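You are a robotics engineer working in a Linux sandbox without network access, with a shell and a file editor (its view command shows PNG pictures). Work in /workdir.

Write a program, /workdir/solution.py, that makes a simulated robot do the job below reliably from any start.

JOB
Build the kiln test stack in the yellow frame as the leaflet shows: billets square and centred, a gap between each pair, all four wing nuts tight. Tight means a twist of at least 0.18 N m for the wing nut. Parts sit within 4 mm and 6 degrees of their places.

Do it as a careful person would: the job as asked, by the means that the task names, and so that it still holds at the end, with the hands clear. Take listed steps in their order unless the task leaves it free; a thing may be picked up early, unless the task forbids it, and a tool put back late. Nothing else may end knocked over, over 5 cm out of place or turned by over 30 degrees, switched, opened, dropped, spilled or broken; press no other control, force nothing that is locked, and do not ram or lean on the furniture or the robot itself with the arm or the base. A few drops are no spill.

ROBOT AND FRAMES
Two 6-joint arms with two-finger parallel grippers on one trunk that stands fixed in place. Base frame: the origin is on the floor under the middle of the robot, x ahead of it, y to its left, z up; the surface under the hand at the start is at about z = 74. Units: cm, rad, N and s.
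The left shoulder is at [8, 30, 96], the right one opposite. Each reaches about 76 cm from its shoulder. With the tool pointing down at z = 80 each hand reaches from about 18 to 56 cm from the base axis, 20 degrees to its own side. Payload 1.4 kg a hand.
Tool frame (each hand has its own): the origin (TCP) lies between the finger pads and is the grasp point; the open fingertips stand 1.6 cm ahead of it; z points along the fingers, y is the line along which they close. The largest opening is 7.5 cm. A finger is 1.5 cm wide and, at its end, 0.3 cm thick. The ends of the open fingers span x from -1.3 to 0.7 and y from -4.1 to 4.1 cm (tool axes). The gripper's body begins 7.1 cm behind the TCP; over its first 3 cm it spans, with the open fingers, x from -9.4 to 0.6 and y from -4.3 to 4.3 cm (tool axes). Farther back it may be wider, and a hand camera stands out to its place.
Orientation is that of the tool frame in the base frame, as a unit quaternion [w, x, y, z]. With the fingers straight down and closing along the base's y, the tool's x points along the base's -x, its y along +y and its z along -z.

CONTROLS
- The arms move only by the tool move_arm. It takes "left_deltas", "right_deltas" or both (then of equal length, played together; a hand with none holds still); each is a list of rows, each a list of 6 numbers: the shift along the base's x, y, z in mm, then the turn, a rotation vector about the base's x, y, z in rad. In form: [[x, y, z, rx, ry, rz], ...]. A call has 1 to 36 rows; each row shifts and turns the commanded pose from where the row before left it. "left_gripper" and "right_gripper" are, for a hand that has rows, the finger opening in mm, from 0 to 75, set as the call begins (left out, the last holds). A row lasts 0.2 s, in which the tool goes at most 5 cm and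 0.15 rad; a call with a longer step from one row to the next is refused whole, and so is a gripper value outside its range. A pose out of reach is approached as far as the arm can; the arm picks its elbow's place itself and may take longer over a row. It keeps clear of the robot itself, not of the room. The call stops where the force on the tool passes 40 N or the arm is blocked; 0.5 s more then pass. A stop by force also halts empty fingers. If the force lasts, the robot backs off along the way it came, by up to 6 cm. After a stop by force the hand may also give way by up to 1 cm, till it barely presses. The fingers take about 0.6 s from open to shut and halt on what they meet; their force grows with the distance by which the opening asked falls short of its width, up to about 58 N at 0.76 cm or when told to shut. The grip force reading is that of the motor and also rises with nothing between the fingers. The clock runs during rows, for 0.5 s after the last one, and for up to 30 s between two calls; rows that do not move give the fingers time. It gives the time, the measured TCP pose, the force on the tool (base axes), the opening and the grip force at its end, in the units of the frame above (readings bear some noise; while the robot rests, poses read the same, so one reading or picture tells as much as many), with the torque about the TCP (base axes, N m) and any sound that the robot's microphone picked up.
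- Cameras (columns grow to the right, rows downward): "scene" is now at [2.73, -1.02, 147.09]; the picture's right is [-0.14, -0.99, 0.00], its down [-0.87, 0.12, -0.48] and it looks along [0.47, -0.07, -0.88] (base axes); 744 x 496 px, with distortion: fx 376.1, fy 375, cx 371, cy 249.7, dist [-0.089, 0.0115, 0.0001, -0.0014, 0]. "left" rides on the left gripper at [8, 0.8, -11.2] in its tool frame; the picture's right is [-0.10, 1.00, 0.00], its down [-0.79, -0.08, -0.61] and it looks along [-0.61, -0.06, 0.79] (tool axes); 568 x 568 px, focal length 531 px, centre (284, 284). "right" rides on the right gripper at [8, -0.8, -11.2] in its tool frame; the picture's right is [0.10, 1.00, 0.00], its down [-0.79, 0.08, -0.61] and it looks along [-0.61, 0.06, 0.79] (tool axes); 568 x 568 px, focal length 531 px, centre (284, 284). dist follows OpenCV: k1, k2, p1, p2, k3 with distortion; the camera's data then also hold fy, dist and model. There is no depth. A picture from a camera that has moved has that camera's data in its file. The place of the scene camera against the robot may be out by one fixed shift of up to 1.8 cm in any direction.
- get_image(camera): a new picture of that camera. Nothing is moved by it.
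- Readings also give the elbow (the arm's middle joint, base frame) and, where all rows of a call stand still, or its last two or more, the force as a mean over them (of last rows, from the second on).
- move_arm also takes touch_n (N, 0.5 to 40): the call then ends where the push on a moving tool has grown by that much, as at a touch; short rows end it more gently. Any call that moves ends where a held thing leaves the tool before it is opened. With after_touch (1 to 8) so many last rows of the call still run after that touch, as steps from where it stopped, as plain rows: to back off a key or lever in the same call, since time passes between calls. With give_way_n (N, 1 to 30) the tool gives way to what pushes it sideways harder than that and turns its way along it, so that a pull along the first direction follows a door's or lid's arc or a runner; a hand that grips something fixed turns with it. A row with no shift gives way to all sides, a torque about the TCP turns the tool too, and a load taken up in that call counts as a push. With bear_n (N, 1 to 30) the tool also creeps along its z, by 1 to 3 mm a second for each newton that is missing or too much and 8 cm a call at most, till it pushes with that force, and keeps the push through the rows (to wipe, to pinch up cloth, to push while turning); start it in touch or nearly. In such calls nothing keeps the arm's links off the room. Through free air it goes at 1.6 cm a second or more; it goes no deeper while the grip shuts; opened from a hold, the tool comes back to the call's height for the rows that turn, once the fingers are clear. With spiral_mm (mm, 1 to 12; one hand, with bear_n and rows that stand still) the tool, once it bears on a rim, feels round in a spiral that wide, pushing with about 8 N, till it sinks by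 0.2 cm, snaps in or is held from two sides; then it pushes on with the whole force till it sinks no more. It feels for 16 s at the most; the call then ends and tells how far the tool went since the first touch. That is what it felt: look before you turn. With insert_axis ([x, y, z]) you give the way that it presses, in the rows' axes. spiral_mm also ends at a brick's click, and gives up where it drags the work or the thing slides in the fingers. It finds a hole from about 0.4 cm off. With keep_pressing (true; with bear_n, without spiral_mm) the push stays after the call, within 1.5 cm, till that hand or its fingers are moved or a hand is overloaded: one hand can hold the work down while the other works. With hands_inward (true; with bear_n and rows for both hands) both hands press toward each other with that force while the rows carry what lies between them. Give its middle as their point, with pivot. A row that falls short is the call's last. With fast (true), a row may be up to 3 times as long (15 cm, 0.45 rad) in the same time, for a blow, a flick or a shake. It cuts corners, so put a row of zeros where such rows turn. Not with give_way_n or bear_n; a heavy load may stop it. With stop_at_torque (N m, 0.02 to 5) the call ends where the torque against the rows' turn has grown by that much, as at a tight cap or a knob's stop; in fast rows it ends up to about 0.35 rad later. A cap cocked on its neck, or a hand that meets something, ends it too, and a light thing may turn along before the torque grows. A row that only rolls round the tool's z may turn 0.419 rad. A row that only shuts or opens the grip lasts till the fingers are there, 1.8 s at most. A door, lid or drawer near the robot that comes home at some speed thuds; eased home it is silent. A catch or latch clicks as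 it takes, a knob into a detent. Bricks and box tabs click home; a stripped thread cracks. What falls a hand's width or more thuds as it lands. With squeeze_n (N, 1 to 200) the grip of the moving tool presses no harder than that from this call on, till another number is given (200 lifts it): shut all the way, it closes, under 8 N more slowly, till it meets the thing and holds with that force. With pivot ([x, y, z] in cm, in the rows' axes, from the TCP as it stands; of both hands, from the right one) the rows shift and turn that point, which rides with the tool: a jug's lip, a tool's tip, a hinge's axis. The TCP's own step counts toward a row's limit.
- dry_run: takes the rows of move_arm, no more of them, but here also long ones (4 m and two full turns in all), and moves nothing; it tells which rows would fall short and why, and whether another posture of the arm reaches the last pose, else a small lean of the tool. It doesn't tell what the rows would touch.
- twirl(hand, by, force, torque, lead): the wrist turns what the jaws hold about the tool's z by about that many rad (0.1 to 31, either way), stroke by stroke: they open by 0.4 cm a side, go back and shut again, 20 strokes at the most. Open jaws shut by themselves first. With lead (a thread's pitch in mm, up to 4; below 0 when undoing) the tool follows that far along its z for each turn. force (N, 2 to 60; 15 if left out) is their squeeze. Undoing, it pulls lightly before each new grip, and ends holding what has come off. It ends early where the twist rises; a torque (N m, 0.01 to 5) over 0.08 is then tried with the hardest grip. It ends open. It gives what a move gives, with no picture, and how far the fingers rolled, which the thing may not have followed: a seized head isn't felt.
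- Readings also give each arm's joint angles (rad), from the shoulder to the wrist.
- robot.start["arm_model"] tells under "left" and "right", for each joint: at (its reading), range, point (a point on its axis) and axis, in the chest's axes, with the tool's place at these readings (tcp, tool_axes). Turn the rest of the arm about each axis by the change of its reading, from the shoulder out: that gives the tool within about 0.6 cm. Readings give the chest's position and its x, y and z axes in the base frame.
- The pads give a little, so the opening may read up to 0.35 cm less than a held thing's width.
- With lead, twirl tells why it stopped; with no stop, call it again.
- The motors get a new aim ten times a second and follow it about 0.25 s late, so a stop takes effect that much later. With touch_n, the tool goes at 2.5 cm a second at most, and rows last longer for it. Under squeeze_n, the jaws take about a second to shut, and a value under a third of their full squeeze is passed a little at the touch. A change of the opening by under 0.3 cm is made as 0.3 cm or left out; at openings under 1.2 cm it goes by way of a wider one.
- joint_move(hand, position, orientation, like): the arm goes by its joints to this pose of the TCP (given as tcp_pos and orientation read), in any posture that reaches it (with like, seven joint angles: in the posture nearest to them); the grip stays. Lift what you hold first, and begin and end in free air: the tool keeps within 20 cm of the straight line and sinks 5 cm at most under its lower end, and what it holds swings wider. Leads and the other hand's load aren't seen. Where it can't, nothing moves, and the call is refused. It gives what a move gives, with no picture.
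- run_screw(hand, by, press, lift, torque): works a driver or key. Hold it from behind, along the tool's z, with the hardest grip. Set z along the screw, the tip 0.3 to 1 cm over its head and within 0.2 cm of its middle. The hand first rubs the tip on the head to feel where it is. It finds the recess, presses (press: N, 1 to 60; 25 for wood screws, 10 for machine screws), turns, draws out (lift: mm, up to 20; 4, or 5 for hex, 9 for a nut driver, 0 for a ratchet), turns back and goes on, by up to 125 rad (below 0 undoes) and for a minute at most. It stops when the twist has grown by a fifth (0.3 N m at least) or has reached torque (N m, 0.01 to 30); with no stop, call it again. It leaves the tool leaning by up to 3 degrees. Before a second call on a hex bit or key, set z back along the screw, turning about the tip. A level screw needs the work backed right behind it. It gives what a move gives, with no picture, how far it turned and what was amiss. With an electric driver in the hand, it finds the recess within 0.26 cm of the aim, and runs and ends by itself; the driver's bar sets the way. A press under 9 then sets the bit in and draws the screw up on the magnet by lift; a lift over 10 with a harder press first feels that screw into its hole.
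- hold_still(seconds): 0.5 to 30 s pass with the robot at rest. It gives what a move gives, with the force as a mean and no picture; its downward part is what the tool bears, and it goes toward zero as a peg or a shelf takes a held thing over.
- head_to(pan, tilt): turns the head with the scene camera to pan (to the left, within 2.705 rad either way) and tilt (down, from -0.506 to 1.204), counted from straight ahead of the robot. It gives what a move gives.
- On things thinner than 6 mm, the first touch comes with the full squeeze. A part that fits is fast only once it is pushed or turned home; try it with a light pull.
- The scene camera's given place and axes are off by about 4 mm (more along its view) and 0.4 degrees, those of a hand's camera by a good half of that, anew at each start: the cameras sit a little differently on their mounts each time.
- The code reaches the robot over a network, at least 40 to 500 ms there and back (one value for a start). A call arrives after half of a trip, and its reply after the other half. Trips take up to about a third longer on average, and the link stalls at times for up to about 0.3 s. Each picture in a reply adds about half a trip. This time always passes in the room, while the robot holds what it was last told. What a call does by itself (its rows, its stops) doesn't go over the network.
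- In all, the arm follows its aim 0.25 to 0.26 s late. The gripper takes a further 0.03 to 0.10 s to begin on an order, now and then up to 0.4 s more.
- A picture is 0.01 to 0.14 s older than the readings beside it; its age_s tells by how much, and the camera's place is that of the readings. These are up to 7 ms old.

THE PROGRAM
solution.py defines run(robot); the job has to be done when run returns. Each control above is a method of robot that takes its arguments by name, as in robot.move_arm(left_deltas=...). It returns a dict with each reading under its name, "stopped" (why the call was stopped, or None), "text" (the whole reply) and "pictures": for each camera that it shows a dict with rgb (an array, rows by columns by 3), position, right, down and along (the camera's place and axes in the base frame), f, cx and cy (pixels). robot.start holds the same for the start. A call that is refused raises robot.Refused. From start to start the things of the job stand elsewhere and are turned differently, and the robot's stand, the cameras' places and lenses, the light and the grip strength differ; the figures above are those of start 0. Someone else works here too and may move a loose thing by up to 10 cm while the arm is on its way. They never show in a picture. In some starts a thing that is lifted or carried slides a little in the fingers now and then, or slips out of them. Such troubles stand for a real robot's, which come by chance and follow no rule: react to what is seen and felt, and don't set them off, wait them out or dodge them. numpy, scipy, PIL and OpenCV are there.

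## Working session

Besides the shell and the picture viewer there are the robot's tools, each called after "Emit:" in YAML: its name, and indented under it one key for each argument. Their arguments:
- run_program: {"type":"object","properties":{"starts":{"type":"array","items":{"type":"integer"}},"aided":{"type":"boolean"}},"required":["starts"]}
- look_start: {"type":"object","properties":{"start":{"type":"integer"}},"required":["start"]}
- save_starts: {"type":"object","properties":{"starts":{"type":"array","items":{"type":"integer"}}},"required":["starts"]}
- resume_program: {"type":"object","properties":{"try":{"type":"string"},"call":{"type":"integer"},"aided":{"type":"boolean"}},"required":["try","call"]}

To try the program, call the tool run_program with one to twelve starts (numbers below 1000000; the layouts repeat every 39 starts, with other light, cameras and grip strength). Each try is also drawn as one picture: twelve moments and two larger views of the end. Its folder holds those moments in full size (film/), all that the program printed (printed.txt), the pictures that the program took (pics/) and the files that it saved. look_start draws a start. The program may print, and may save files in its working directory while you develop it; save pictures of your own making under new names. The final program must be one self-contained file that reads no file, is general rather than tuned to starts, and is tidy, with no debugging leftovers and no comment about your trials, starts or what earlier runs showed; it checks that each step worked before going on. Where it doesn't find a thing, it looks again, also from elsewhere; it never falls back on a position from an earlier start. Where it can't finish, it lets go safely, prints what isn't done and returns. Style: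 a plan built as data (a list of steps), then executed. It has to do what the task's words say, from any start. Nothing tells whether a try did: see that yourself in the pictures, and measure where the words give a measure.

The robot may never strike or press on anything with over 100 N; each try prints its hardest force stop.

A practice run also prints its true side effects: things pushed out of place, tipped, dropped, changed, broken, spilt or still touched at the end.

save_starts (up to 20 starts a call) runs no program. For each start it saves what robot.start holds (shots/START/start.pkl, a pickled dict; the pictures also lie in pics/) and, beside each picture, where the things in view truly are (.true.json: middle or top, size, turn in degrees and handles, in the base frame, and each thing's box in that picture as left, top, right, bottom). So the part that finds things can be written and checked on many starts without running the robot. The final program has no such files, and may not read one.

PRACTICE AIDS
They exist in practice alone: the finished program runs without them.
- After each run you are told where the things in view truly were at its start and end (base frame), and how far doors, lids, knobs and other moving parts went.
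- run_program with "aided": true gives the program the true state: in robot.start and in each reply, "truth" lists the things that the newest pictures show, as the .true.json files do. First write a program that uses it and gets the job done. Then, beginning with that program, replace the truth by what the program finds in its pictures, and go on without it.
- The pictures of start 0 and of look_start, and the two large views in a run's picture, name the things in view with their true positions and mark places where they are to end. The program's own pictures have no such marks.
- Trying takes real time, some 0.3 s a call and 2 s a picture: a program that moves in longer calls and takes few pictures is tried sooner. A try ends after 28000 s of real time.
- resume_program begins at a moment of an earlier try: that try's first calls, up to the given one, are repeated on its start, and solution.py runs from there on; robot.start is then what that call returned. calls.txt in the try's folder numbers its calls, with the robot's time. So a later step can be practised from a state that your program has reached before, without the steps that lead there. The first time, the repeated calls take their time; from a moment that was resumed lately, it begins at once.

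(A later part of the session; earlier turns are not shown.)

```bash
cd /workdir; cat src/f_room.py src/g_scene.py
```

```text
# ---------------------------------------------------------------- keeping clear

PLATFORM = (-9, -44, 80), (14.2, 44, 89.6)
# The robot's platform and mast, with the distance that its controller keeps from them.
BODY = Thing("body", pose(), Shape(boxes=[((-11, -45.5, 76), (17, 45.5, 89.6)), ((-9, -8, 80), (7, 8, 160))]))


def part_spheres(thing):
    """Spheres that fill a part, in its own frame."""
    if thing.kind == "nut":
        return np.array([(0, 0, 0.7, 0.9), (-1.4, 0, 1.5, 0.7), (1.4, 0, 1.5, 0.7)])
    half = thing.shape.boxes[0, 1]
    radius = half.min()
    across = np.linspace(-1, 1, 3 if half[1:].max() > 2 else 2)[:, None] * (half[1:] - radius)
    return np.array([(x, y, z, radius) for x in np.linspace(-1, 1, 15) * (half[0] - 0.7 * radius) for y, z in across])


def clearance(middles, radii, things, table=True):
    """The least gap between each set of spheres and the things."""
    gap = (middles[..., 2] - radii - TABLE).min(-1) if table else np.full(middles.shape[:-2], 10.0)
    low, high = middles.reshape(-1, 3).min(0) - 8, middles.reshape(-1, 3).max(0) + 8
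    for thing in things:
        solids = thing.shape.solids
        corners = carry(thing.T, list(itertools.product(*zip(solids[:, 0].min(0), solids[:, 1].max(0)))))
        if (corners.max(0) > low).all() and (corners.min(0) < high).all():
            reach = radii[:, None] + 3
            near = ((middles > corners.min(0) - reach) & (middles < corners.max(0) + reach)).all(-1)
            gaps = np.full(near.shape, 3.0)
            gaps[near] = thing.distance(middles[near]) - np.broadcast_to(radii, near.shape)[near]
            gap = np.minimum(gap, gaps.min(-1))
    return np.minimum(gap, 3.0)


def arm_clearance(arm, Q, things, opening=None, load=None, table=True):
    """The least gap of the arm at each posture; load is a part and its pose in the tool."""
    local = hand_spheres(arm.opening if opening is None else opening)
    if load:
        spheres = part_spheres(load[0])
        local = np.vstack([local, np.c_[carry(load[1], spheres[:, :3]), spheres[:, 3]]])
    body_gap = clearance(*arm.spheres(Q, local, true=False), [BODY], table=False)
    return np.minimum(clearance(*arm.spheres(Q, local), things, table), 3 * body_gap)


def route(arm, goal, things, margin=1.8, opening=None):
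    """Postures through which the arm gets to the goal clear of all things, or None."""
    load = (arm.held, arm.grip) if arm.held else None

    def gaps(Q):
        return arm_clearance(arm, Q, things, opening, load)

    ends = np.array([arm.q, goal])
    end_gaps, end_places = gaps(ends), arm.tool(ends)[:, :3, 3]

    def free(a, b):
        Q = a + (b - a) * np.linspace(0, 1, int(np.abs(b - a).max() / 0.03) + 3)[:, None]
        travel = np.linalg.norm(arm.tool(Q)[:, None, :3, 3] - end_places, axis=2)
        needed = np.minimum(margin, (end_gaps - 0.15 + margin / 12 * travel).min(1))
        return all((gaps(Q[i::3]) >= needed[i::3]).all() for i in (1, 2, 0))

    if free(*ends):
        return [goal]
    random = np.random.default_rng(0)
    share = random.uniform(-0.1, 1.1, (500, 1))
    stops = ends[0] + (ends[1] - ends[0]) * np.clip(share + random.normal(0, 0.15, (500, 6)), 0, 1)
    stops += random.normal((0, -0.6, 0, -0.5, 0, 0), (0.6, 0.7, 0.8, 0.7, 0.3, 0.6), (500, 6)) * random.uniform(0.1, 0.7, (500, 1))
    lifted, reached = arm.solve([raised(T, up) for T in arm.tool(ends) for up in (3, 6, 10, 14)], np.repeat(ends, 4, 0))
    stops = np.clip(np.vstack([stops, lifted[reached]]), *arm.limits.T)
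    T = arm.tool(stops)
    stops = stops[(stops[:, 2] > STRAIGHT_ELBOW) & (T[:, 2, 2] < -0.45) & (T[:, 2, 3] < 108) & (gaps(stops) > margin)]

    def length(a, b):
        return np.linalg.norm((a - b) * (1, 1, 0.8, 0.6, 0.5, 0.4), axis=-1)

    stops = stops[np.argsort(length(stops, ends[0]) + length(stops, ends[1]))][:150]
    leaving, arriving = [], []
    for stop in stops:
        leaves, arrives = free(ends[0], stop), free(stop, goal)
        if leaves and arrives:
            return [stop, goal]
        pairs = [(stop, other) for other in arriving[:4]] if leaves else [(other, stop) for other in leaving[:4]] if arrives else []
        for a, b in pairs:
            if free(a, b):
                return [a, b, goal]
        if leaves or arrives:
            (leaving if leaves else arriving).append(stop)
    return None


# ---------------------------------------------------------------- the room

COUNTS = {"red": 2, "green": 2, "blue": 2, "sticker": 4, "bar": 2, "nut": 4}


class Room:
    """What is known of the things, kept up to date from the cameras. The frame is the datum."""

    def __init__(self, robot):
        self.robot = robot
        self.arms = [Arm(robot, side) for side in ("left", "right")]
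        self.frame = self.leaflet = self.table = None
        self.parts = []
        self.blanks = []        # spots that looked like nuts and were none
        self.last_seen = []     # where the part that was missed last had been
        self.top_billets = None     # the kind and places of the pair that was trued up last
        self.setbacks = 0       # failed attempts at the present step
        self.random = np.random.default_rng(0)
        self.scene_error = np.zeros(6)
        self.head, self.turned = robot.start["head pan, tilt"], 0.0

    def things(self, *but):
        known = [self.frame, self.leaflet, *self.parts]
        return [thing for thing in known if thing and thing not in but]

    def landmarks(self):
        """What a hand's camera goes by: the frame, and the clamp bars once they hide it."""
        return [self.frame] + [part for part in self.parts if part.kind == "bar" and part.placed]

    def loose(self, kind):
        return [part for part in self.parts if part.kind == kind and not part.placed]

    def placed_at(self, kind, goal):
        near = [part for part in self.parts if part.kind == kind and part.placed and norm(part.T[:3, 3] - goal[:3, 3]) < 2.5]
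        return near[0] if near else None

    def missing(self, kind):
        return max(0, COUNTS[kind] - sum(part.kind == kind for part in self.parts))

    def forget(self, part):
        self.parts.remove(part)
        self.last_seen = [part.T[:3, 3]]

    def dismiss(self, nut):
        self.forget(nut)
        self.blanks.append(nut.T[:3, 3])

    def variety(self, count=None):
        """Chance costs that grow with the setbacks, so that a step is tried in other ways."""
        return self.random.uniform(0, 0.8 * self.setbacks, count)

    # ---- moving among the things

    def go(self, arm, goal, opening=None):
        """Takes an arm to a posture by a free way, with the other one parked."""
        for other in self.arms:
            if other is not arm:
                self.park(other)
        self.travel(arm, goal, opening)

    def travel(self, arm, goal, opening=None):
        widest = max(arm.opening, opening or 0)
        for margin in (1.8, 0.9, 0.4):
            way = route(arm, goal, self.things(arm.held), margin, widest)
            if way:
                return check(arm.glide(way, opening=opening), "the arm was stopped on its way")
        raise Trouble("no free way for the arm")

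    def park(self, arm):
        if not arm.is_parked():
            self.travel(arm, PARKED)

    # ---- the scene camera

    def scene(self, turned=0.0):
        """A view from the head with the arms out of the way, its pose put right by the frame."""
        for arm in self.arms:
            self.park(arm)
        if turned != self.turned:
            self.robot.head_to(pan=self.head[0] + turned, tilt=self.head[1])
            self.turned = turned
        view = View(self.robot.get_image(camera="scene")["pictures"]["scene"])
        given = view.T
        view.T = nudged(given, self.scene_error)
        for arm in self.arms:
            arm.hide_in(view)
        view.paint(view.hidden, np.array(list(itertools.product(*np.linspace(*PLATFORM, 9).T[:2], [PLATFORM[1][2]]))))
        if self.frame:
            frame, free = self.frame, {view: spread(0.3, 0.004)}
        else:
            _, x, y, yaw = candidates(view, "frame", TABLE + 1, (42, 0, 40), 1, np.arange(-0.8, 0.81, 0.1))[0]
            frame = Thing("frame", flat(x, y, TABLE, yaw))
            free = {frame: sliding(frame, 1.5, 1.5, 0.08), view: spread((0, 0, 0.8), 0.007)}
        fit = Fit([view], [frame], free, self.parts, spacing=3).search().refine()
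        note("scene", fit.support())
        if fit.support()[0] > 0.5:
            self.frame, self.scene_error = frame, twist_between(given, view.T)
        else:
            view.T = nudged(given, self.scene_error)
        return view

    def in_sight(self, view, part):
        points = carry(part.T, part_spheres(part)[:, :3])
        shown = view.shows(points, 8)
        for thing in self.things(part):
            shown &= ~thing.covers(view.T[:3, 3], points, 0.3)
        return shown.mean() > 0.7

    def survey(self):
        """Finds the parts on the table anew, turning the head where some don't show. Gives the views."""
        views, known = [], [hub_of(nut) for nut in self.loose("nut")]

        def nuts():
            spots = [spot for view in views for spot in TablePlan(view, self.things(), self.table).spots()]
            return self.nuts_at([(score * (1 + 2 * any(norm(place - old) < 1.5 for old in known)), place) for score, place in spots])

        for turned in (0, 0.45, -0.45):
            view = self.scene(turned)
            if not turned:
                self.parts = [part for part in self.parts if not ((part.fallen or lies_low(part.T)) and self.in_sight(view, part))]
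            if self.frame:
                views.append(view)
                self.leaflet = self.leaflet or find_leaflet(view, self.frame)
                self.table = self.table or TablePlan(view, self.things())
                self.search(view, [flat_guesses], self.frame.T[:3, 3] + 10 * X, 70, 0.6)
                if sum(map(self.missing, COUNTS)) == len(nuts()):
                    break
        check(views, "the frame isn't in sight")
        for view in views if self.setbacks else ():
            self.search(view, [fallen_guesses], (self.last_seen + [self.frame.T[:3, 3]])[0], 35, 0.62)
        self.parts += nuts()
        note("survey", [(p.kind, p.T[:2, 3].round(1), round(np.degrees(yaw_of(p.T)))) for p in self.parts if not p.placed], view=view, things=self.parts)
        return views

    def search(self, view, guessers, place, radius, needed):
        """Adds the missing long parts that a view shows around a place with the needed support, and gives them."""
        before = self.parts
        guesses = [guess for kind in COUNTS if kind != "nut" and self.missing(kind) for guesser in guessers
                   for guess in guesser(view, kind, 7 if radius > 10 else 2, self.things(), (*place[:2], radius))]
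        for _, support, part in sorted(guesses, key=lambda guess: -guess[0]):
            on_table = self.table.on_table(carry(part.T, [(-9, 0, 0), (0, 0, 0), (9, 0, 0)]), -1 if support > 0.78 else 2).sum() >= 2
            vague = [nut for nut in self.parts if nut.shape is NUT_ANY_WAY]
            if support > needed and on_table and self.missing(part.kind) and not overlaps(part, self.things(*vague)):
                self.parts = [other for other in self.parts if not (other in vague and overlaps(part, [other]))] + [part]
        return [part for part in self.parts if part not in before]

    def nuts_at(self, spots):
        nuts = []
        spots = [(score * 0.3 ** sum(norm((place - blank)[:2]) < 1.5 for blank in self.blanks), place) for score, place in spots]
        for score, place in sorted(spots, key=lambda spot: -spot[0]):
            apart = all(thing.distance(place) > 0.6 for thing in self.things() + nuts)
            near = min(norm((place - arm.points[0])[:2]) for arm in self.arms) < 66
            if score > 1.3 * 0.75 ** self.setbacks and apart and near and len(nuts) < self.missing("nut"):
                nuts.append(Thing("nut", flat(*place[:2], TABLE), NUT_ANY_WAY))
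        return nuts

    def oversee(self, parts):
        """Measures from the head where parts lie on the stack. Tells whether they all show."""
        view, found = self.scene(), True
        for part in parts:
            before = part.T
            fit = Fit([view], [part], {part: sliding(part, 0.5, 0.3, 0.02)}, self.things(), spacing=2).search().refine()
            note("overseen", part.kind, fit.support(), twist_between(before, part.T), view=view, things=[self.frame, part])
            if fit.support()[0] < 0.5:
                part.T, found = before, False
        return found

    # ---- the hand cameras

    def calibrate(self, arm, count=6):
        """Looks at the frame from the postures that tell most about the arm's errors, till enough views agree."""
        random = np.random.default_rng(1)
        tools = []
        for yaw, pitch, roll, z, dx, dy in random.uniform((-0.6, -0.2, -0.3, 97, -4, -4), (1.9, 0.55, 0.3, 101, 4, 4), (300, 6)):
            R = turn(-Z * arm.sign * yaw) @ turn(-Y * pitch) @ turn(X * roll) @ DOWN
            eye, sight = R @ arm.mount[:3, 3], R @ SIGHT
            aim = self.frame.T[:3, 3] + (dx, dy, 4)
            tools.append(pose(aim + sight * (z + eye[2] - aim[2]) / sight[2] - eye, R))
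        Q, reached = arm.solve(tools)
        Q = Q[reached & (Q[:, 2] > STRAIGHT_ELBOW) & (arm_clearance(arm, Q, self.things()) > 2.9) & (arm.tool(Q)[:, 0, 3] > 20)][:40]
        jacobians = [arm.camera_jacobian(q) for q in Q]
        good = 0
        for _ in range(3 * count):
            gains = [np.linalg.slogdet(J @ arm.doubt @ J.T + spread(0.08, 0.003))[1] for J in jacobians]
            best = int(np.argmax(gains - 0.8 * np.linalg.norm(Q - arm.q, axis=1) - 9 * (np.abs(Q - arm.q).max(1) < 0.1)))
            self.go(arm, Q[best], (4.0, 7.5, 1.5)[good % 3])
            view = arm.look()
            if good < 3:
                arm.find_fingertips(view)
            good += arm.fit(view, [self.frame], {}, self.parts, 0.7, good < 3)
            if arm.surprise > 20:
                arm.reset_calibration()
                good = 0
            if good == count:
                return
        raise Trouble("the %s hand's camera doesn't make out the frame" % arm.side)

    def look(self, arm):
        """A view from the hand, its pose put right by the frame where that shows."""
        view = arm.look()
        if sum(len(Edges(view, thing, self.things()).points) for thing in self.landmarks()) > 80:
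            arm.fit(view, self.landmarks(), {}, self.parts)
        if arm.held:
            arm.held.T = arm.tool() @ arm.grip
        return view

    def find_again(self, arm, part, needed=0.65):
        """Measures a part that rests on a level support. Tells whether it is about where it was."""
        view = self.look(arm)
        if part.kind == "nut":
            doubt = sliding(part, 0.3, 0.3, 0.1) + rocking(part)
        elif part.fallen:
            doubt = tumbling(part, view.T[:3, 3], 0.25)
        else:
            doubt = sliding(part, 0.8, 0.5, 0.04) + spread((0, 0, 0.3), 0.01) * (is_strip(part) and not lies_low(part.T))
        found = arm.fit(view, [part], {part: doubt}, self.things(), needed)
        note("found", part.kind, found, part.T[:3, 3], np.degrees(yaw_of(part.T)), view=view, things=[self.frame, part])
        return found

    def confirm(self, arm, part):
        if not self.find_again(arm, part):
            self.forget(part)
            raise Trouble("the %s isn't where it was" % part.kind)

    def see_held(self, arm):
        """Measures how the held part sits in the fingers, unless they hide it."""
        if is_pinch(arm.held, inverse(arm.grip)):
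            return
        view, part = self.look(arm), arm.held
        expected, results = part.T, []
        closing = arm.tool()[:3, 1]
        ahead = unit(np.cross(closing, Z))
        axes = np.kron(np.eye(2), np.array([ahead, closing, np.cross(ahead, closing)]).T)
        skew = spinning(part, 0.12) * (part.kind == "nut")
        for along, up, angle, starts, handicap in ((0.18, 0.18, 0.04, 1, 0), (0.25, 0.6, 0.2, 6, 0.03), (2.0, 0.3, 0.1, 6, 0.17)):
            part.T = expected
            prior = axes @ spread((along, 0.06, up), (0.02, angle, 0.015)) @ axes.T + skew
            fit = Fit([view], [part], {part: prior}, self.things(), spacing=6).best(starts, 0.8)
            note("held", part.kind, fit.support(), axes.T @ twist_between(expected, part.T), view=view, things=[self.frame, part])
            results.append((fit.support()[0] - handicap, fit.support()[0], part.T))
            if results[-1][0] > 0.75:
                break
        _, support, seen = max(results, key=lambda result: result[0])
        part.T = seen if support > 0.58 else expected
        check(support > 0.58, "the %s doesn't show in the fingers" % part.kind)
        arm.hold(part)
```

```bash
cd /workdir; cat src/h_parts.py
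```

```text
# ---------------------------------------------------------------- billets, stickers and bars

HOVER = 4.5
HALF_TURN = flat(0, 0, 0, np.pi)


def grips_of(part):
    """Tool poses in a part's frame with the hand facing along its x, and what each costs."""
    grips, costs, height = [], [], height_of(part)
    for pitch, back, lift in itertools.product((-0.15, 0, 0.15, 0.3, 0.42, 0.54, 0.66),
                                               (-3, -1.5, 0, 1.2, 2.2, 3.3, 4.4, 5.5, 7, 8.6), (0.3, 0.8)):
        low = height / 2 - 1.5 + lift / 2 if is_on_edge(part) else lift - height * (0.5 if is_strip(part) else 0.4)
        R = turn(-Y * pitch) @ DOWN
        grips.append(pose((-back - 0.8 * np.sin(pitch), 0, low + TIP[2] * np.cos(pitch) + 0.6 * abs(np.sin(pitch))), R))
        x, _, z = carry(inverse(grips[-1]), (-ROD_X - 0.2 if is_strip(part) else -9.6, 0, height / 2))
        blind_end = (8 - x) / (11.2 + z) < 0.21
        costs.append(0.06 * back ** 2 + 3 * (pitch - 0.2) ** 2 + 2.5 * (lift - 0.3) + 3 * blind_end)
    return np.array(grips), np.array(costs)


def bearing_of(arm, T):
    return np.arctan2(*(T[:3, 3] - arm.points[0])[1::-1])


def tightness(arm, Q):
    """A cost for postures near the ends of the joints' ranges."""
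    room = np.minimum(Q - arm.limits[:, 0], arm.limits[:, 1] - Q)
    room[..., 2] = np.minimum(room[..., 2], Q[..., 2] - STRAIGHT_ELBOW)
    return (10 * np.maximum(0.2 - room, 0)).sum(-1)


def access(room, arm, part, tools, rise, openings, spare=0.0, table=False):
    """For tool poses at a part: the cost of coming down to each from above, and the best opening."""
    heights = np.linspace(0, rise, max(3, int(rise / 2.5) + 1))
    Q, reached = arm.solve([[raised(T, height) for height in heights] for T in tools])
    reached = reached.all(1) & (Q[..., 2] > STRAIGHT_ELBOW + spare).all(1)
    costs = np.full((len(openings), len(tools)), np.inf)
    if reached.any():
        for i, opening in enumerate(openings):
            gap = arm_clearance(arm, Q[reached], room.things(part), opening, table=table).min(1)
            cost = tightness(arm, Q[reached]).max(1) + 4 * np.maximum(0.5 - gap, 0) + 0.5 * i
            costs[i, reached] = np.where(gap > -0.05, cost, np.inf)
    return costs.min(0) + room.variety(len(tools)), np.array(openings)[costs.argmin(0)]


def pick_options(room, arm, part):
    """For each grip its cost at the part, the opening, and the way round that the part is taken."""
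    grips, _ = grips_of(part)
    openings = width_of(part) + np.array([1.7, 1.1, 0.7])
    options = [access(room, arm, part, part.T @ way @ grips, HOVER, openings, 0.12, part.fallen) for way in (pose(), HALF_TURN)]
    costs, openings = np.array(options).swapaxes(0, 1)
    way = costs.argmin(0)
    crossing = 0.1 * max(0, arm.sign * (room.frame.T[1, 3] - part.T[1, 3]))
    return costs.min(0) + crossing, openings[way, np.arange(len(grips))], way


def entry_height(part, goal):
    """How far above its goal a part is clear of the rods, or of what lies on the table."""
    if lies_low(goal):
        return HOVER
    return TABLE + ROD_TOP + HEIGHT[part.kind] / 2 - goal[2, 3] + 1.2


def place_options(room, arm, part, goal, grips):
    rise = entry_height(part, goal)
    costs = np.array([access(room, arm, part, goal @ way @ grips, rise, [width_of(part) + 0.8])[0] for way in (pose(), HALF_TURN)])
    return costs.min(0), costs.argmin(0)


class Move:
    """How one arm takes a part and lays it down at a goal."""

    def __init__(self, cost, arm, part, grip, opening, goal):
        self.cost, self.arm, self.part, self.grip, self.opening, self.goal = cost, arm, part, grip, opening, goal


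def plan_move(room, part, goal, picks, reach=5.6):
    """The best move of a part to a goal, or None; reach is how far from its middle it may be held."""
    grips, grip_costs = grips_of(part)
    moves = []
    for arm, (costs, openings, ways) in picks.items():
        usable = np.flatnonzero(np.isfinite(costs) & (np.abs(grips[:, 0, 3]) < reach + 0.6))
        if len(usable):
            place_costs, place_ways = place_options(room, arm, part, goal, grips[usable])
            total = (costs + grip_costs)[usable] + place_costs + 0.5 * arm.is_parked()
            i, best = total.argmin(), usable[total.argmin()]
            flip = HALF_TURN if ways[best] else pose()
            end = goal @ HALF_TURN if ways[best] != place_ways[i] else goal
            moves.append(Move(total[i], arm, part, flip @ grips[best], openings[best], end))
    return cheapest(moves)


def cheapest(plans):
    return min((plan for plan in plans if plan and np.isfinite(plan.cost)), key=lambda plan: plan.cost, default=None)


def all_picks(room, part):
    return {arm: pick_options(room, arm, part) for arm in room.arms}


def datum(part):
    """The pose from which grips are reckoned: the fingers close level on a nut that has rolled."""
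    return spun(part.T, np.cross(Z, part.T[:3, 2])) if part.kind == "nut" and not is_upright(part) else part.T


def is_pinch(part, grip):
    """Whether a grip holds a nut across its hub, not by the ends of its wings."""
    return part.kind == "nut" and abs(grip[0, 1]) < 0.5


def reach_down(arm, tool, level):
    """Lowers the fingers till they just touch a surface, to get at a wing that lies on it."""
    tool = raised(tool, level - lowest_of(tool, FINGER_ENDS))
    arm.line(raised(tool, 0.7))
    arm.settle(arm.tool(dipped(arm, arm.solve(tool, arm.q)[0], -0.7)), 0.15, depth=0.2, tries=2)
    dip(arm, lowest_of(arm.tool(), FINGER_ENDS) - level + 0.1)
    note("reached", twist_between(tool, arm.tool()), arm.force)


def pick(room, move):
    arm, part = move.arm, move.part
    room.go(arm, arm.solve(raised(datum(part) @ move.grip, HOVER))[0], move.opening)
    room.confirm(arm, part)
    tool = datum(part) @ move.grip
    gap = arm_clearance(arm, arm.solve([tool], arm.q)[0], room.things(part), move.opening, table=False)
    check(gap > -0.25, "there is no room for the fingers at the %s" % part.kind)
    above = shifted(tool, 1.6 * Z if part.kind == "nut" else (min(height_of(part), 3) + 0.3) * part.T[:3, 2])
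    arm.line(above)
    width, leeway = (1.55, 0.75) if is_pinch(part, move.grip) else (width_of(part), 0.5)
    arm.settle(above, 0.3 * (move.opening - width), depth=0.3, tries=3)
    if part.kind == "nut" and not is_upright(part):
        level = lowest_of(part.T, NUT_CORNERS)
        reach_down(arm, tool, level)
        check(lowest_of(arm.tool(), FINGER_ENDS) < level + 0.6 + 0.15 * room.setbacks, "the fingers met something")
    else:
        arm.line(tool)
        check(arm.tool()[2, 3] < tool[2, 3] + 0.7, "the fingers met something")
        arm.settle(tool, 0.17, tries=2)
    arm.set_fingers(0)
    note("closed", arm.opening, arm.force)
    check(abs(arm.opening - width) < leeway, "the fingers missed the %s" % part.kind)
    part.placed = False
    closing = arm.tool()[:3, 1]
    part.T = shifted(part.T, closing * (closing @ (arm.tool()[:3, 3] - part.T[:3, 3])))
    arm.hold(part)
    arm.taken_at = arm.tool()
    check(arm.line(raised(arm.tool(), HOVER - 1)), "the %s didn't come up" % part.kind)
    room.see_held(arm)


def tool_for(arm, goal):
    """The tool pose that has the held part at a goal. A nut's skew in the fingers is of no account."""
    by_wings = arm.held.kind == "nut" and not is_pinch(arm.held, inverse(arm.grip))
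    return goal @ inverse(spun(arm.grip, Y) if by_wings else arm.grip)


def ends_of(arm):
    """Where the rods enter the held part, or like points on a billet, in the tool frame."""
    if arm.held.kind == "nut":
        return arm.grip[None, :3, 3]
    return carry(arm.grip, [(end * ROD_X, 0, -HEIGHT[arm.held.kind] / 2) for end in (-1, 1)])


def let_go(arm, rest, rise):
    """Opens the fingers, which leaves the held part at the pose rest, and draws the hand up."""
    part, arm.held = arm.held, None
    part.T = rest
    arm.set_fingers(width_of(part) + 0.9)
    arm.line(raised(arm.tool(), rise), 2.5)


def lay_down(room, arm, goal, within):
    part = arm.held
    rise = entry_height(part, goal)
    Q, reached = arm.solve(raised(tool_for(arm, goal), rise))
    check(reached, "the place is out of reach with this grip")
    room.go(arm, Q)
    room.see_held(arm)
    check(arm.line(raised(tool_for(arm, goal), 1.2), 2), "the %s met something" % part.kind)
    room.see_held(arm)
    arm.settle(raised(tool_for(arm, goal), 0.5), within, ends_of(arm), depth=0.3)
    arm.line(raised(tool_for(arm, goal), -0.05))
    note("down", twist_between(goal, part.T), arm.force)
    let_go(arm, goal, min(rise, 6))


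def dipped(arm, q, depth):
    """The posture that is lower by a turn of the shoulder alone."""
    return q - np.eye(6)[1] * depth / arm.jacobian(q)[2, 1]


class HoleSearch:
    """Weighs, tap by tap, how far a strip's holes may truly be from where the camera puts them."""

    HOLES = np.array([(-ROD_X, 0, 0), (ROD_X, 0, 0)])

    def __init__(self, entry, random):
        self.entry = entry
        self.errors = random.normal(0, 0.11, (800, 1, 2)) + random.normal(0, 0.05, (800, 1, 1)) * ((0, -1), (0, 1))
        self.weights = np.ones(len(self.errors))

    def chances(self, offsets):
        return 0.9 * np.exp(-(np.linalg.norm(offsets + self.errors, axis=-1) / 0.15) ** 4)

    def aim(self):
        """The pose over the rods at which both holes are likeliest to go in."""
        options = np.vstack([np.zeros((1, 2, 2)), -self.errors[:200 * (self.weights != 1).any()]])
        best = max(options, key=lambda offsets: self.weights @ self.chances(offsets).prod(1))
        return self.entry @ flat(*best.mean(0), 0, (best[1, 1] - best[0, 1]) / (2 * ROD_X))

    def tapped(self, T, entered):
        chances = self.chances((carry(inverse(self.entry) @ T, self.HOLES) - self.HOLES)[:, :2])
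        self.weights *= np.where(entered, chances + 0.05, 1 - chances).prod(1)


def hover_over(room, arm, goal, looks):
    """Brings the held part to where a dip of the shoulder alone takes it down to the goal."""
    for _ in range(max(1, looks)):
        if looks:
            room.see_held(arm)
        before = arm.q
        above = arm.tool(dipped(arm, arm.solve(tool_for(arm, goal), arm.q)[0], -0.5))
        arm.settle(above, 0.07, ends_of(arm), depth=0.25, tries=6 if looks else 4)
        if np.abs(arm.q - before).max() < 0.01:
            break


def dip(arm, depth):
    arm.follow([dipped(arm, arm.q, depth * share) for share in eased(abs(depth), 0.3)], touching=depth > 0)


def find_rods(room, arm, entry):
    """Taps the held strip on the rods' tops till both have entered its holes."""
    part, search = arm.held, HoleSearch(entry, room.random)
    for tap in range(18):
        hover_over(room, arm, search.aim(), 0 if tap % 4 else 3)
        dip(arm, part.T[2, 3] - entry[2, 3] + 0.85)
        note("dipped", twist_between(entry, part.T), arm.force)
        if part.T[2, 3] < entry[2, 3] - 0.2:
            room.see_held(arm)
        heights = carry(arm.tool(), ends_of(arm))[:, 2] - TABLE - ROD_TOP
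        note("heights", heights, twist_between(entry, part.T))
        if heights.max() < -0.28:
            return
        search.tapped(part.T, heights < -0.45)
        dip(arm, heights.min() - 0.6)
    raise Trouble("the %s's holes don't find the rods" % part.kind)


def thread_on(room, arm, goal):
    """Lowers a sticker or bar over its two rods."""
    part = arm.held
    rise = entry_height(part, goal)
    Q, reached = arm.solve(raised(tool_for(arm, goal), rise))
    check(reached, "the rods are out of reach with this grip")
    room.go(arm, Q)
    find_rods(room, arm, raised(goal, rise - 1.2))
    for _ in range(3):
        arm.line(raised(tool_for(arm, goal), 0.1), 1.5)
        note("down", twist_between(goal, part.T), arm.force)
        if part.T[2, 3] < goal[2, 3] + 1.5:
            return let_go(arm, goal, min(rise, 6))
        arm.relax()
        room.see_held(arm)
    raise Trouble("the %s sticks on the rods" % part.kind)


def sits_at(part, goal):
    offset, angle = part.T[:3, 3] - goal[:3, 3], abs(wrapped(yaw_of(part.T) - yaw_of(goal), np.pi))
    note("placed", part.kind, offset, np.degrees(angle))
    return norm(offset[:2]) < (0.4 if is_strip(part) else 0.27) and abs(offset[2]) < 0.45 and angle < 0.04


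def stack_part(room, kind, goal):
    """Brings a part of this kind to its place in the stack."""
    for _ in range(8):
        if room.placed_at(kind, goal):
            return
        parts = room.loose(kind)
        check(parts, "no loose %s is in sight" % kind)
        picks = {part: all_picks(room, part) for part in [part for part in parts if not lies_low(part.T)] or parts}
        move = cheapest([plan_move(room, part, goal, options) for part, options in picks.items()])
        if not move:
            bring_nearer(room, picks, goal)
            continue
        arm, part = move.arm, move.part
        note("move", kind, arm.side, move.cost, part.T[:2, 3], move.grip[:3, 3], np.arccos(-move.grip[2, 2]), move.opening)
        pick(room, move)
        if is_strip(part):
            thread_on(room, arm, move.goal)
        else:
            lay_down(room, arm, move.goal, 0.1)
        if not (room.find_again(arm, part) or room.oversee([part])):
            room.forget(part)
            raise Trouble("the %s isn't where it was laid" % kind)
        part.placed = sits_at(part, goal)
        if part.placed and is_strip(part):
            part.T = move.goal
    raise Trouble("the %s can't be brought to its place" % kind)


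def true_up(room, kind, *goals):
    """Checks a pair of billets from above. One that is off its place is laid anew, allowing for the hand camera's error."""
    aims = list(goals)
    for _ in range(5):
        for aim in aims:
            stack_part(room, kind, aim)
        parts = [room.placed_at(kind, goal) for goal in goals]
        believed = [part.T[:3, 3] for part in parts]
        room.oversee(parts)
        astray = [i for i, part in enumerate(parts) if not sits_at(part, goals[i])]
        if not astray:
            room.top_billets = kind, *goals
            return
        i = astray[0]
        aims[i] = shifted(goals[i], np.clip(believed[i] - parts[i].T[:3, 3], -0.2, 0.2))
        parts[i].placed = False
    raise Trouble("the %s billets don't lie square and centred" % kind)
```

```bash
cd /workdir; cat src/j_nuts.py src/k_turning.py
```

```text
# ---------------------------------------------------------------- taking up the wing nuts

WING_END = np.array([0, 0, 1.57])       # midway between the flat ends of the wings
PINCH = np.array([0.0, 0, 1.0])         # where the pads hold those ends, tool frame
NUT_OPENING = 5.2
LEANS = np.array([-0.45, -0.3, -0.15, 0, 0.15, 0.3, 0.45, 0.6, 0.78])    # of a hand at the table
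RESTS = ((0, 0), (np.pi / 2, 0), (np.pi / 2, 0.3), (np.pi / 2, -0.3), (2.0, 0))    # tip and roll of a nut at rest
LEAD_IN = 0.8                           # how far a nut slides down its rod before the thread begins


def resting(x, y, yaw, tip=0.0, roll=0.0, level=TABLE):
    """A nut on a level surface, tipped about the line of its wings and rolled about its bore."""
    T = flat(x, y, level, yaw) @ pose(R=turn(X * tip) @ turn(Z * roll))
    return raised(T, level - lowest_of(T, NUT_CORNERS))


def hub_of(nut):
    return carry(nut.T, Z)


def spot_nut(view, place, radius, others, level=TABLE):
    """The nut that best explains the edges near a place on a level surface, or None."""
    line = np.arange(-radius, radius + 0.01, 0.17)
    shifts = np.stack(np.meshgrid(line, line), -1).reshape(-1, 2)
    shifts = shifts[np.linalg.norm(shifts, axis=1) < radius]
    shifts = np.c_[shifts, np.zeros(len(shifts))]
    middle = np.r_[place[:2], level + 1.0]
    free, below = (clearance((middle + shifts - down * Z)[:, None], np.zeros(1), others) for down in (0, 1))
    shifts = shifts[(free > 0.5) & (below < 1.2)]
    moves = (view.project(middle + shifts) - view.project(middle))[:, None]
    guesses = []
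    for tip, roll in RESTS if len(shifts) else ():
        found = []
        for yaw in np.arange(0, 2 * np.pi if tip else np.pi, np.pi / 16):
            nut = Thing("nut", resting(*place[:2], yaw, tip, roll, level))
            nut.T[:2, 3] -= nut.T[:2, 2]
            edges = Edges(view, nut, [], 6)
            if len(edges.points) > 15:
                scores = edges.agreement(2, moves).mean(1)
                nut.T = shifted(nut.T, shifts[scores.argmax()])
                found.append((scores.max(), nut))
        guesses += sorted(found, key=lambda guess: -guess[0])[:3]
    best = 0.38, None
    for _, nut in guesses:
        ray = unit(nut.T[:3, 3] - view.T[:3, 3])
        doubt = spread((0.25, 0.25, 0.2), (0, 0, 0.15)) + rocking(nut) + moving(0.3 * ray / ray[2])
        fit = Fit([view], [nut], {nut: doubt}, others, spacing=3).search(2).refine()
        edges = Edges(view, nut, others, 3)
        score = edges.agreement(1).sum() / max(len(edges.points), 110)
        ray = nut.T[:3, 3] - view.T[:3, 3]
        nut.T = shifted(nut.T, ray * (level - lowest_of(nut.T, NUT_CORNERS)) / ray[2])
        if score > best[0] and fit.support()[0] > 0.66 and not overlaps(nut, others):
            best = score, nut
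            nut.support = fit.support()  # DEV
    nut = best[1]  # DEV
    note("nut", best[0], *((nut.support, nut.T[:3, 3], np.degrees(yaw_of(nut.T)), np.degrees(tip_of(datum(nut))), np.degrees(np.arcsin(nut.T[2, 0]))) if nut else ("none", place)), view=view, things=[nut])
    return best[1]


def vantages(room, place, distance):
    """Arms and postures that have the hand's camera this far from a place, the best first."""
    looks = []
    for arm in room.arms:
        tools = []
        for swing, lean in itertools.product((0, -0.7, 0.7), (0, 0.3, 0.6)):
            R = turn(Z * (bearing_of(arm, pose(place)) + swing)) @ turn(-Y * lean) @ DOWN
            tools.append(pose(place - R @ (arm.mount[:3, 3] + distance * SIGHT), R))
        costs = access(room, arm, None, tools, 0.5, [7.5])[0] + 3 * np.abs(np.array(tools)[:, 2, 0])
        looks += [(cost + 0.05 * norm(place - arm.points[0]), arm, T) for cost, T in zip(costs, tools) if np.isfinite(cost)]
    return [(arm, arm.solve(T)[0]) for _, arm, T in sorted(looks, key=lambda look: look[0])]


def glance(room, nut):
    """Finds from close by how the nuts lie around one whose place is only roughly known."""
    place = nut.T[:3, 3] + Z
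    for arm, q in vantages(room, place, 21)[:3]:
        room.go(arm, q, 7.5)
        view = room.look(arm)
        near = [part for part in room.loose("nut") if norm(hub_of(part) - place) < 5]
        found = []
        for radius in (2.5, 6, 6):
            seen = spot_nut(view, place, radius, room.things(*near) + found)
            if seen:
                found.append(seen)
            elif radius > 3:
                break
        if found:
            arm.fit(view, found, {seen: sliding(seen, 1.5, 1.5, 0.1) + rocking(seen) for seen in found}, room.things(*near))
            room.parts = [part for part in room.parts if part not in near] + found
            return
    room.dismiss(nut)


def choose_nut(room, goal):
    """The handiest loose nut for a rod, seen from close by. One that has dropped on the frame comes first."""
    def effort(nut):
        other_side = (goal[1, 3] - room.frame.T[1, 3]) * (nut.T[1, 3] - room.frame.T[1, 3]) < 0
        return other_side + 0.01 * norm(nut.T[:3, 3] - goal[:3, 3]) + room.variety() - 2 * (hub_of(nut)[2] > TABLE + 1.4)

    while room.loose("nut"):
        nut = min(room.loose("nut"), key=effort)
        if nut.shape is not NUT_ANY_WAY:
            return nut
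        glance(room, nut)
    raise Trouble("no loose wing nut is in sight")


def nut_grip(pitch):
    """The tool pose, in a nut's frame, that holds it by the ends of its wings."""
    R = turn(X * pitch) @ turn(Z * np.pi / 2) @ DOWN
    return pose(WING_END - R @ PINCH, R)


def hub_grip(point, facing, pitch):
    """The tool pose that has the fingers on both sides of a hub that stands at a point."""
    R = turn(Z * facing) @ turn(-Y * pitch) @ DOWN
    corner = point + 0.35 * Z - (0.63 - 0.8 * pitch) * heading(facing)
    return pose(corner - R @ (0.63, 0, TIP[2]), R)


def nut_picks(room, arm, nut):
    """The ways to take a nut from the table: cost, which way round, and the pitch against it."""
    options = [(way, lean - tip_of(datum(nut) @ way), lean) for way in (pose(), HALF_TURN) for lean in LEANS]
    costs = access(room, arm, nut, [datum(nut) @ way @ nut_grip(pitch) for way, pitch, _ in options], HOVER, [NUT_OPENING], 0.12)[0]
    return [(cost + lean ** 2, way, pitch) for cost, (way, pitch, lean) in zip(costs, options) if np.isfinite(cost)]


def rod_approach(room, arm, nut, goal, pitch):
    """The cost of setting a nut on its rod with a grip of this pitch, and the nut's best pose there."""
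    swings = np.array([0, -0.35, 0.35, -0.7, 0.7, -1.1, 1.1])
    goals = [flat(*goal[:3, 3], bearing_of(arm, goal) + swing - np.pi / 2) for swing in swings]
    tools = [raised(T, -LEAD_IN - 0.2) @ nut_grip(pitch) for T in goals]
    costs = access(room, arm, nut, tools, 4, [NUT_OPENING], 0.15)[0] + 0.5 * np.abs(swings) + 7 * pitch ** 2
    return costs.min(), goals[costs.argmin()]


def plan_nut(room, nut, goal):
    """The next move of a nut: to its rod, or to a spot where it stands better. None if there is none."""
    picks = {arm: nut_picks(room, arm, nut) for arm in room.arms}
    finals = {arm: [rod_approach(room, arm, nut, goal, lean) for lean in LEANS] for arm in room.arms}
    moves = []
    for arm, options in picks.items():
        for cost, way, pitch in options if is_upright(nut) else ():
            final, end = finals[arm][np.abs(LEANS - pitch).argmin()]
            moves.append(Move(cost + final, arm, nut, way @ nut_grip(pitch), NUT_OPENING, end @ way))
    direct = cheapest(moves)
    if direct and direct.cost < 2.5:
        return direct
    stand = {arm: [(finals[arm][i][0], LEANS[i]) for i in best_of(np.array([cost for cost, _ in finals[arm]]), 2)] for arm in room.arms}
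    lie = {arm: [(0.0, LEANS[-1] - np.pi / 2), (0.0, LEANS[0] + np.pi / 2)] for arm in room.arms}
    return (cheapest([direct, plan_nut_relay(room, nut, picks, 0.0, stand)])
            or plan_nut_relay(room, nut, picks, np.pi / 2, lie) or plan_pinch(room, nut))


def nut_spots(room, nut):
    """Free places on the table for a nut, as x, y and yaw."""
    x, y, _ = nut.T[:3, 3]
    spots = np.vstack([room.random.normal((x, y, 0), (2, 2, 9), (40, 3)), room.random.uniform((25, y - 40, -4), (55, y + 40, 4), (160, 3))])
    places = np.c_[spots[:, :2], np.full(len(spots), TABLE + 1)]
    return spots[(clearance(places[:, None], np.ones(1), room.things(nut), False) > 2.9) & room.table.on_table(places, 4)]


def plan_pinch(room, nut):
    """A move to a handier spot with the nut held across its hub, for where its wings' ends can't be got at."""
    foot = flat(*hub_of(nut)[:2], lowest_of(nut.T, NUT_CORNERS), yaw_of(datum(nut)))
    tools = np.array([hub_grip(foot[:3, 3], yaw_of(foot) + way, lean) for way in (0, np.pi) for lean in LEANS])
    shifts = np.array([flat(x, y, TABLE, yaw) @ inverse(foot) for x, y, yaw in nut_spots(room, nut)])
    moves = []
    for arm in room.arms if len(shifts) else ():
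        costs, openings = access(room, arm, nut, tools, HOVER, [4.0, 3.2])
        costs += np.tile(LEANS, 2) ** 2
        for i in best_of(costs, 2):
            ends = shifts @ tools[i]
            total = costs[i] + access(room, arm, nut, ends, HOVER, [NUT_OPENING], 0.1)[0]
            total += 0.2 * np.abs(np.linalg.norm(ends[:, :2, 3] - arm.points[0, :2], axis=1) - 42)
            total += 0.03 * np.linalg.norm(ends[:, :3, 3] - foot[:3, 3], axis=1)
            moves.append(Move(total.min(), arm, nut, inverse(datum(nut)) @ tools[i], openings[i], shifts[total.argmin()] @ nut.T))
    return cheapest(moves)


def plan_nut_relay(room, nut, picks, tip, onward_grips):
    """The best move to a spot where the nut rests with this tip and can be taken with one of some grips."""
    spots = nut_spots(room, nut)
    rests = np.array([resting(*spot, tip) for spot in spots]).reshape(-1, 4, 4)
    onward = np.full(len(spots), np.inf)
    for arm, way in itertools.product(room.arms, (pose(), HALF_TURN)):
        for cost, pitch in onward_grips[arm] if len(spots) else ():
            if abs(pitch + tip_of(rests[0] @ way)) < 0.8:
                onward = np.minimum(onward, cost + access(room, arm, nut, rests @ way @ nut_grip(pitch), HOVER, [NUT_OPENING], 0.2)[0])
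    onward += 2.5 + 0.02 * np.linalg.norm(spots[:, :2] - nut.T[:2, 3], axis=1)
    moves = []
    for arm, options in picks.items():
        for cost, way, pitch in sorted(options, key=lambda option: option[0]):
            rest = min((tip, -tip), key=lambda angle: abs(pitch + angle))
            release = np.clip(pitch + rest, -0.5, 0.88) - pitch
            chosen = best_of(onward, 40)
            if abs(release - rest) < 0.36 and len(chosen) and sum(move.arm is arm for move in moves) < 4:
                goals = np.array([resting(*spot + (0, 0, np.pi * (rest < 0)), release) for spot in spots[chosen]])
                total = onward[chosen] + access(room, arm, nut, goals @ nut_grip(pitch), HOVER, [NUT_OPENING], 0.1)[0]
                total += cost + 5 * (release - rest) ** 2
                moves.append(Move(total.min(), arm, nut, way @ nut_grip(pitch), NUT_OPENING, goals[total.argmin()] @ way))
    return cheapest(moves)


def set_down(room, arm, goal):
    """Puts the held nut on the table. Let go with a small tip, it settles."""
    nut = arm.held
    room.go(arm, arm.solve(raised(tool_for(arm, goal), 2.5))[0])
    room.see_held(arm)
    arm.line(raised(tool_for(arm, goal), -0.15), 1.0)
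    note("set down", twist_between(goal, nut.T), arm.force)
    let_go(arm, flat(*hub_of(nut)[:2], TABLE), HOVER)
    seen = spot_nut(room.look(arm), nut.T[:3, 3], 2.0, room.things(nut))
    if seen:
        nut.T = seen.T
    else:
        nut.shape = NUT_ANY_WAY


def set_on_rod(room, arm, goal):
    """Lowers the held nut over the top of its rod, feeling for the bore.

    The camera is least sure of the nut's distance and tends to overrate it, so the aims lie along its line of sight."""
    nut = arm.held
    room.go(arm, arm.solve(raised(tool_for(arm, goal), 2.5))[0])
    sight = unit(goal[:3, 3] - arm.camera(arm.solve(tool_for(arm, goal), arm.q)[0])[:3, 3])
    for beyond in (0.27, 0.35, 0.15, 0.5):
        hover_over(room, arm, shifted(goal, beyond * sight), 3)
        dip(arm, nut.T[2, 3] - goal[2, 3] + LEAD_IN + 0.4)
        note("dipped", twist_between(goal, nut.T), arm.force)
        if nut.T[2, 3] > goal[2, 3] - 0.6:
            arm.feel_in(-Z)
            note("felt", twist_between(goal, nut.T), arm.force, arm.reply["stopped"])
        arm.relax()
        room.see_held(arm)
        offset = nut.T[:3, 3] - goal[:3, 3]
        if offset[2] < -0.6 and norm((offset - 0.3 * sight)[:2]) < 0.4:
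            nut.placed = True
            return let_go(arm, flat(*goal[:2, 3], goal[2, 3] - LEAD_IN, yaw_of(nut.T)), 2.5)
        arm.line(raised(arm.tool(), 0.8 - offset[2]))
    raise Trouble("the wing nut doesn't go over its rod")


def bring_nut(room, kind, goal):
    """Brings a wing nut to the top of a rod, standing it up first if it lies on its side."""
    if room.placed_at(kind, goal):
        return room.placed_at(kind, goal)
    nut = None
    for _ in range(7):
        if not nut or nut.shape is NUT_ANY_WAY:
            nut = choose_nut(room, goal)
        move = plan_nut(room, nut, goal)
        check(move, "the wing nut can't be taken as it lies")
        note("nut move", move.arm.side, move.cost, nut.T[:3, 3], is_upright(nut), tip_of(move.grip @ inverse(nut_grip(0))), move.goal[:3, 3], tip_of(move.goal))
        pick(room, move)
        if not lies_low(move.goal):
            set_on_rod(room, move.arm, move.goal)
            return nut
        set_down(room, move.arm, move.goal)
    raise Trouble("the wing nut can't be brought to its rod")


# ---------------------------------------------------------------- turning the wing nuts

THREAD_PITCH = 0.125
BAR_TOP = TABLE + 14.8
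WIDE = 6.4          # the opening with which the fingers go back round the wings
TIGHT = 0.45        # N m; well over the job's 0.18, as the joints' friction shows in the reading
LAG = 0.5           # how far the wings may lag behind a grip on the hub
STROKES = ((np.pi, 0.13, 0), (np.pi / 2, LAG, 3), (np.pi / 2, 0.26, 7), (np.pi / 2, 0.13, 10))     # turn, room beyond it, cost
CLUTCH = 36         # N; a squeeze that lets the hub slip once the nut is tight


def see_on_rod(room, arm, nut):
    """Measures how a nut's wings stand. Its height is kept from the count of turns unless that is far out."""
    view, counted = arm.look(), nut.T
    moves = np.stack(np.meshgrid(*[np.arange(-24, 25, 2)] * 2), -1).reshape(-1, 1, 2)
    scores = {}
    for yaw in np.arange(0, np.pi, np.pi / 24):
        edges = Edges(view, Thing("nut", flat(*counted[:3, 3], yaw)), room.things(nut), 5)
        scores[yaw] = edges.agreement(1, moves).sum(1).max() / max(len(edges.points), 60)
    nut.T = flat(*counted[:3, 3], max(scores, key=scores.get))
    found = arm.fit(view, [nut, *room.landmarks()], {nut: spread((0.03, 0.03, 0.2), (0.005, 0.005, 0.06))}, room.things(), 0.55)
    note("on rod", found, max(scores.values()), nut.T[:3, 3] - (*counted[:2, 3], BAR_TOP), np.degrees(yaw_of(nut.T)), "expected", counted[2, 3] - BAR_TOP, np.degrees(yaw_of(counted)) % 180, view=view, things=[nut, *room.landmarks()])
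    height = nut.T[2, 3] if abs(nut.T[2, 3] - counted[2, 3]) > 0.25 else counted[2, 3]
    nut.T = flat(*counted[:2, 3], height, yaw_of(nut.T)) if found else counted
    return found


class Wrench:
    """One arm that turns a nut clockwise, in strokes of a half or a quarter turn that all end at one facing.

    The fingers hold the hub with the wings between them, or else the ends of the wings."""

    def __init__(self, cost, arm, nut, pitch, end, stroke, spare):
        self.cost, self.arm, self.nut, self.pitch = cost, arm, nut, pitch
        self.end, self.stroke, self.spare = end, stroke, spare

    def tool(self, facing):
        return hub_grip(self.nut.T[:3, 3], facing, self.pitch)

    def facing(self):
        return self.end + wrapped(facing_of(self.arm.tool()) - self.end - 1) + 1

    def swing(self, facing, speed, **options):
        here = self.facing()
        facings = np.linspace(here, facing, int(abs(facing - here) / speed) + 2)[1:]
        return self.arm.follow(self.arm.solve([self.tool(facing) for facing in facings])[0], **options)

    def approach(self, room):
        for share in (0.6, 0.2, 0.9):
            room.go(self.arm, self.arm.solve(raised(self.tool(self.end + share * self.stroke), 2.8))[0], WIDE)
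            if see_on_rod(room, self.arm, self.nut):
                return check(self.arm.line(self.tool(self.facing())), "the fingers met something")
        if self.nut.T[2, 3] > BAR_TOP + 0.6:
            room.forget(self.nut)
        raise Trouble("the wing nut doesn't show on its rod")

    def go_back(self, room):
        """Opens and swings to where the fingers are square to the wings, with the longest way to go.

        A grip on the hub leaves the wings some play, so a grip on their ends needs a look first."""
        if self.stroke < np.pi and not self.by_ends():
            self.arm.set_fingers(WIDE)
            see_on_rod(room, self.arm, self.nut)
        latest = self.end + self.stroke + (LAG if self.stroke < np.pi else self.spare)
        start = min(latest - (latest - yaw_of(self.nut.T)) % self.stroke, self.end + self.stroke + self.spare)
        check(self.swing(start, 0.135, opening=WIDE, wait=int(self.arm.opening < NUT_OPENING)), "the fingers caught on the wing nut")
        self.arm.settle(self.tool(start), 0.2, tries=2)

    def by_ends(self):
        return self.arm.opening > 3.3

    def turn_to(self, facing, speed, squeeze=200):
        """Turns the nut with the fingers shut on it."""
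        before, wait = self.facing(), int(self.arm.opening > NUT_OPENING)
        done = self.swing(facing, speed, opening=0, squeeze_n=squeeze, touching=True, wait=wait)
        x, y, z = self.nut.T[:3, 3]
        self.nut.T = flat(x, y, z - THREAD_PITCH * (before - self.facing()) / (2 * np.pi), self.facing() + self.by_ends() * np.pi / 2)
        note("turned", np.degrees(before - self.facing()), twist_between(self.tool(facing), self.arm.tool()), self.arm.opening, self.arm.force, "M", self.twist(), "h", z - BAR_TOP, self.arm.reply["time"], "stop" * (not done))
        check(done or "left the tool" in self.arm.reply["text"], "the hand was stopped on the wing nut")

    def check_grip(self):
        check(1.1 < self.arm.opening < 1.9 or self.by_ends(), "the fingers don't sit square on the wing nut")

    def twist(self):
        lever = (self.arm.tool()[:3, 3] - self.nut.T[:3, 3]) / 100
        return self.arm.torque[2] + np.cross(lever, self.arm.force)[2]

    def tightens(self):
        """Makes one stroke in steps, and tells whether the nut got tight.

        A light grip on the hub gives way before the thread can be harmed. The wings' ends are
        held hard and turned in short steps, so that they never slip out of the fingers."""
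        self.turn_to(self.facing() - 0.02, 0.05)
        self.check_grip()
        by_ends, twists = self.by_ends(), [self.twist()]
        while self.facing() > self.end + 0.05:
            step = (0.12 if max(twists) < 0.25 else 0.075) if by_ends else (0.28 if twists[-1] < 0.17 else 0.14)
            self.turn_to(max(self.end, self.facing() - step), 0.1, 200 if by_ends else CLUTCH)
            twists.append(self.twist())
            giving_way = not by_ends and self.arm.opening > 1.72
            if min(twists[-2:]) > TIGHT or giving_way and max(twists[-2:]) > TIGHT:
                return True
            self.check_grip()
        return False

    def leave(self):
        self.arm.relax()
        self.arm.set_fingers(WIDE)
        self.arm.line(raised(self.arm.tool(), 2.8), 2.5)


def plan_wrench(room, nut):
    wrenches = []
    step = np.pi / 24
    others = room.things(nut, room.frame)
    for arm, pitch in itertools.product(room.arms, (0, 0.15, 0.3, 0.45, 0.6, 0.7, 0.8, 0.87)):
        facings = bearing_of(arm, nut.T) + step * np.arange(-15, 16)
        Q, reached = arm.solve([[raised(hub_grip(nut.T[:3, 3], facing, pitch), up) for up in (BAR_TOP - nut.T[2, 3], 3)] for facing in facings])
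        usable = reached.all(1) & (Q[:, 0, 2] > STRAIGHT_ELBOW - 0.08)
        if usable.any():
            usable[usable] = arm_clearance(arm, Q[usable, 0], others, WIDE) > -0.1
        costs = np.where(usable, tightness(arm, Q).max(1), np.inf) + 4 * pitch + 0.5 * arm.is_parked() + room.variety()
        for stroke, spare, extra in STROKES:
            count = round((stroke + spare) / step) + 1
            for first in range(len(facings) - count + 1):
                cost = costs[first:first + count].max() + 0.02 * abs(first + count // 2 - 15) + extra
                wrenches.append(Wrench(cost, arm, nut, pitch, facings[first] + step / 2, stroke, spare))
    wrench = cheapest(wrenches)
    check(wrench, "no hand has room to turn the wing nut")
    note("wrench", wrench.arm.side, wrench.cost, wrench.pitch, np.degrees(wrench.end), np.degrees(wrench.stroke), wrench.spare)
    return wrench


def run_down(room, kind, goal):
    """Screws a nut down to just above the bar. Tightened alone, it would lever up the bar's other end."""
    nut = bring_nut(room, kind, goal)
    wrench = plan_wrench(room, nut)
    for _ in range(4):
        wrench.approach(room)
        while nut.T[2, 3] > BAR_TOP + 0.05:
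            wrench.go_back(room)
            left = 2 * np.pi * (nut.T[2, 3] - BAR_TOP - 0.04) / THREAD_PITCH
            wrench.turn_to(max(wrench.end, wrench.facing() - left), 0.135)
            wrench.check_grip()
            check(wrench.twist() < TIGHT or nut.T[2, 3] < BAR_TOP + 0.25, "the wing nut jams above the bar")
        wrench.leave()
        if see_on_rod(room, wrench.arm, nut) and nut.T[2, 3] < BAR_TOP + 0.05:
            return
    raise Trouble("the wing nut doesn't go down its rod")


def tighten(room, kind, goal):
    """Turns a nut on till it is seated and withstands the twist."""
    wrench = plan_wrench(room, room.placed_at(kind, goal))
    wrench.approach(room)
    for _ in range(round(7 * np.pi / wrench.stroke)):
        wrench.go_back(room)
        if wrench.tightens():
            return wrench.leave()
    raise Trouble("the wing nut doesn't get tight")
```

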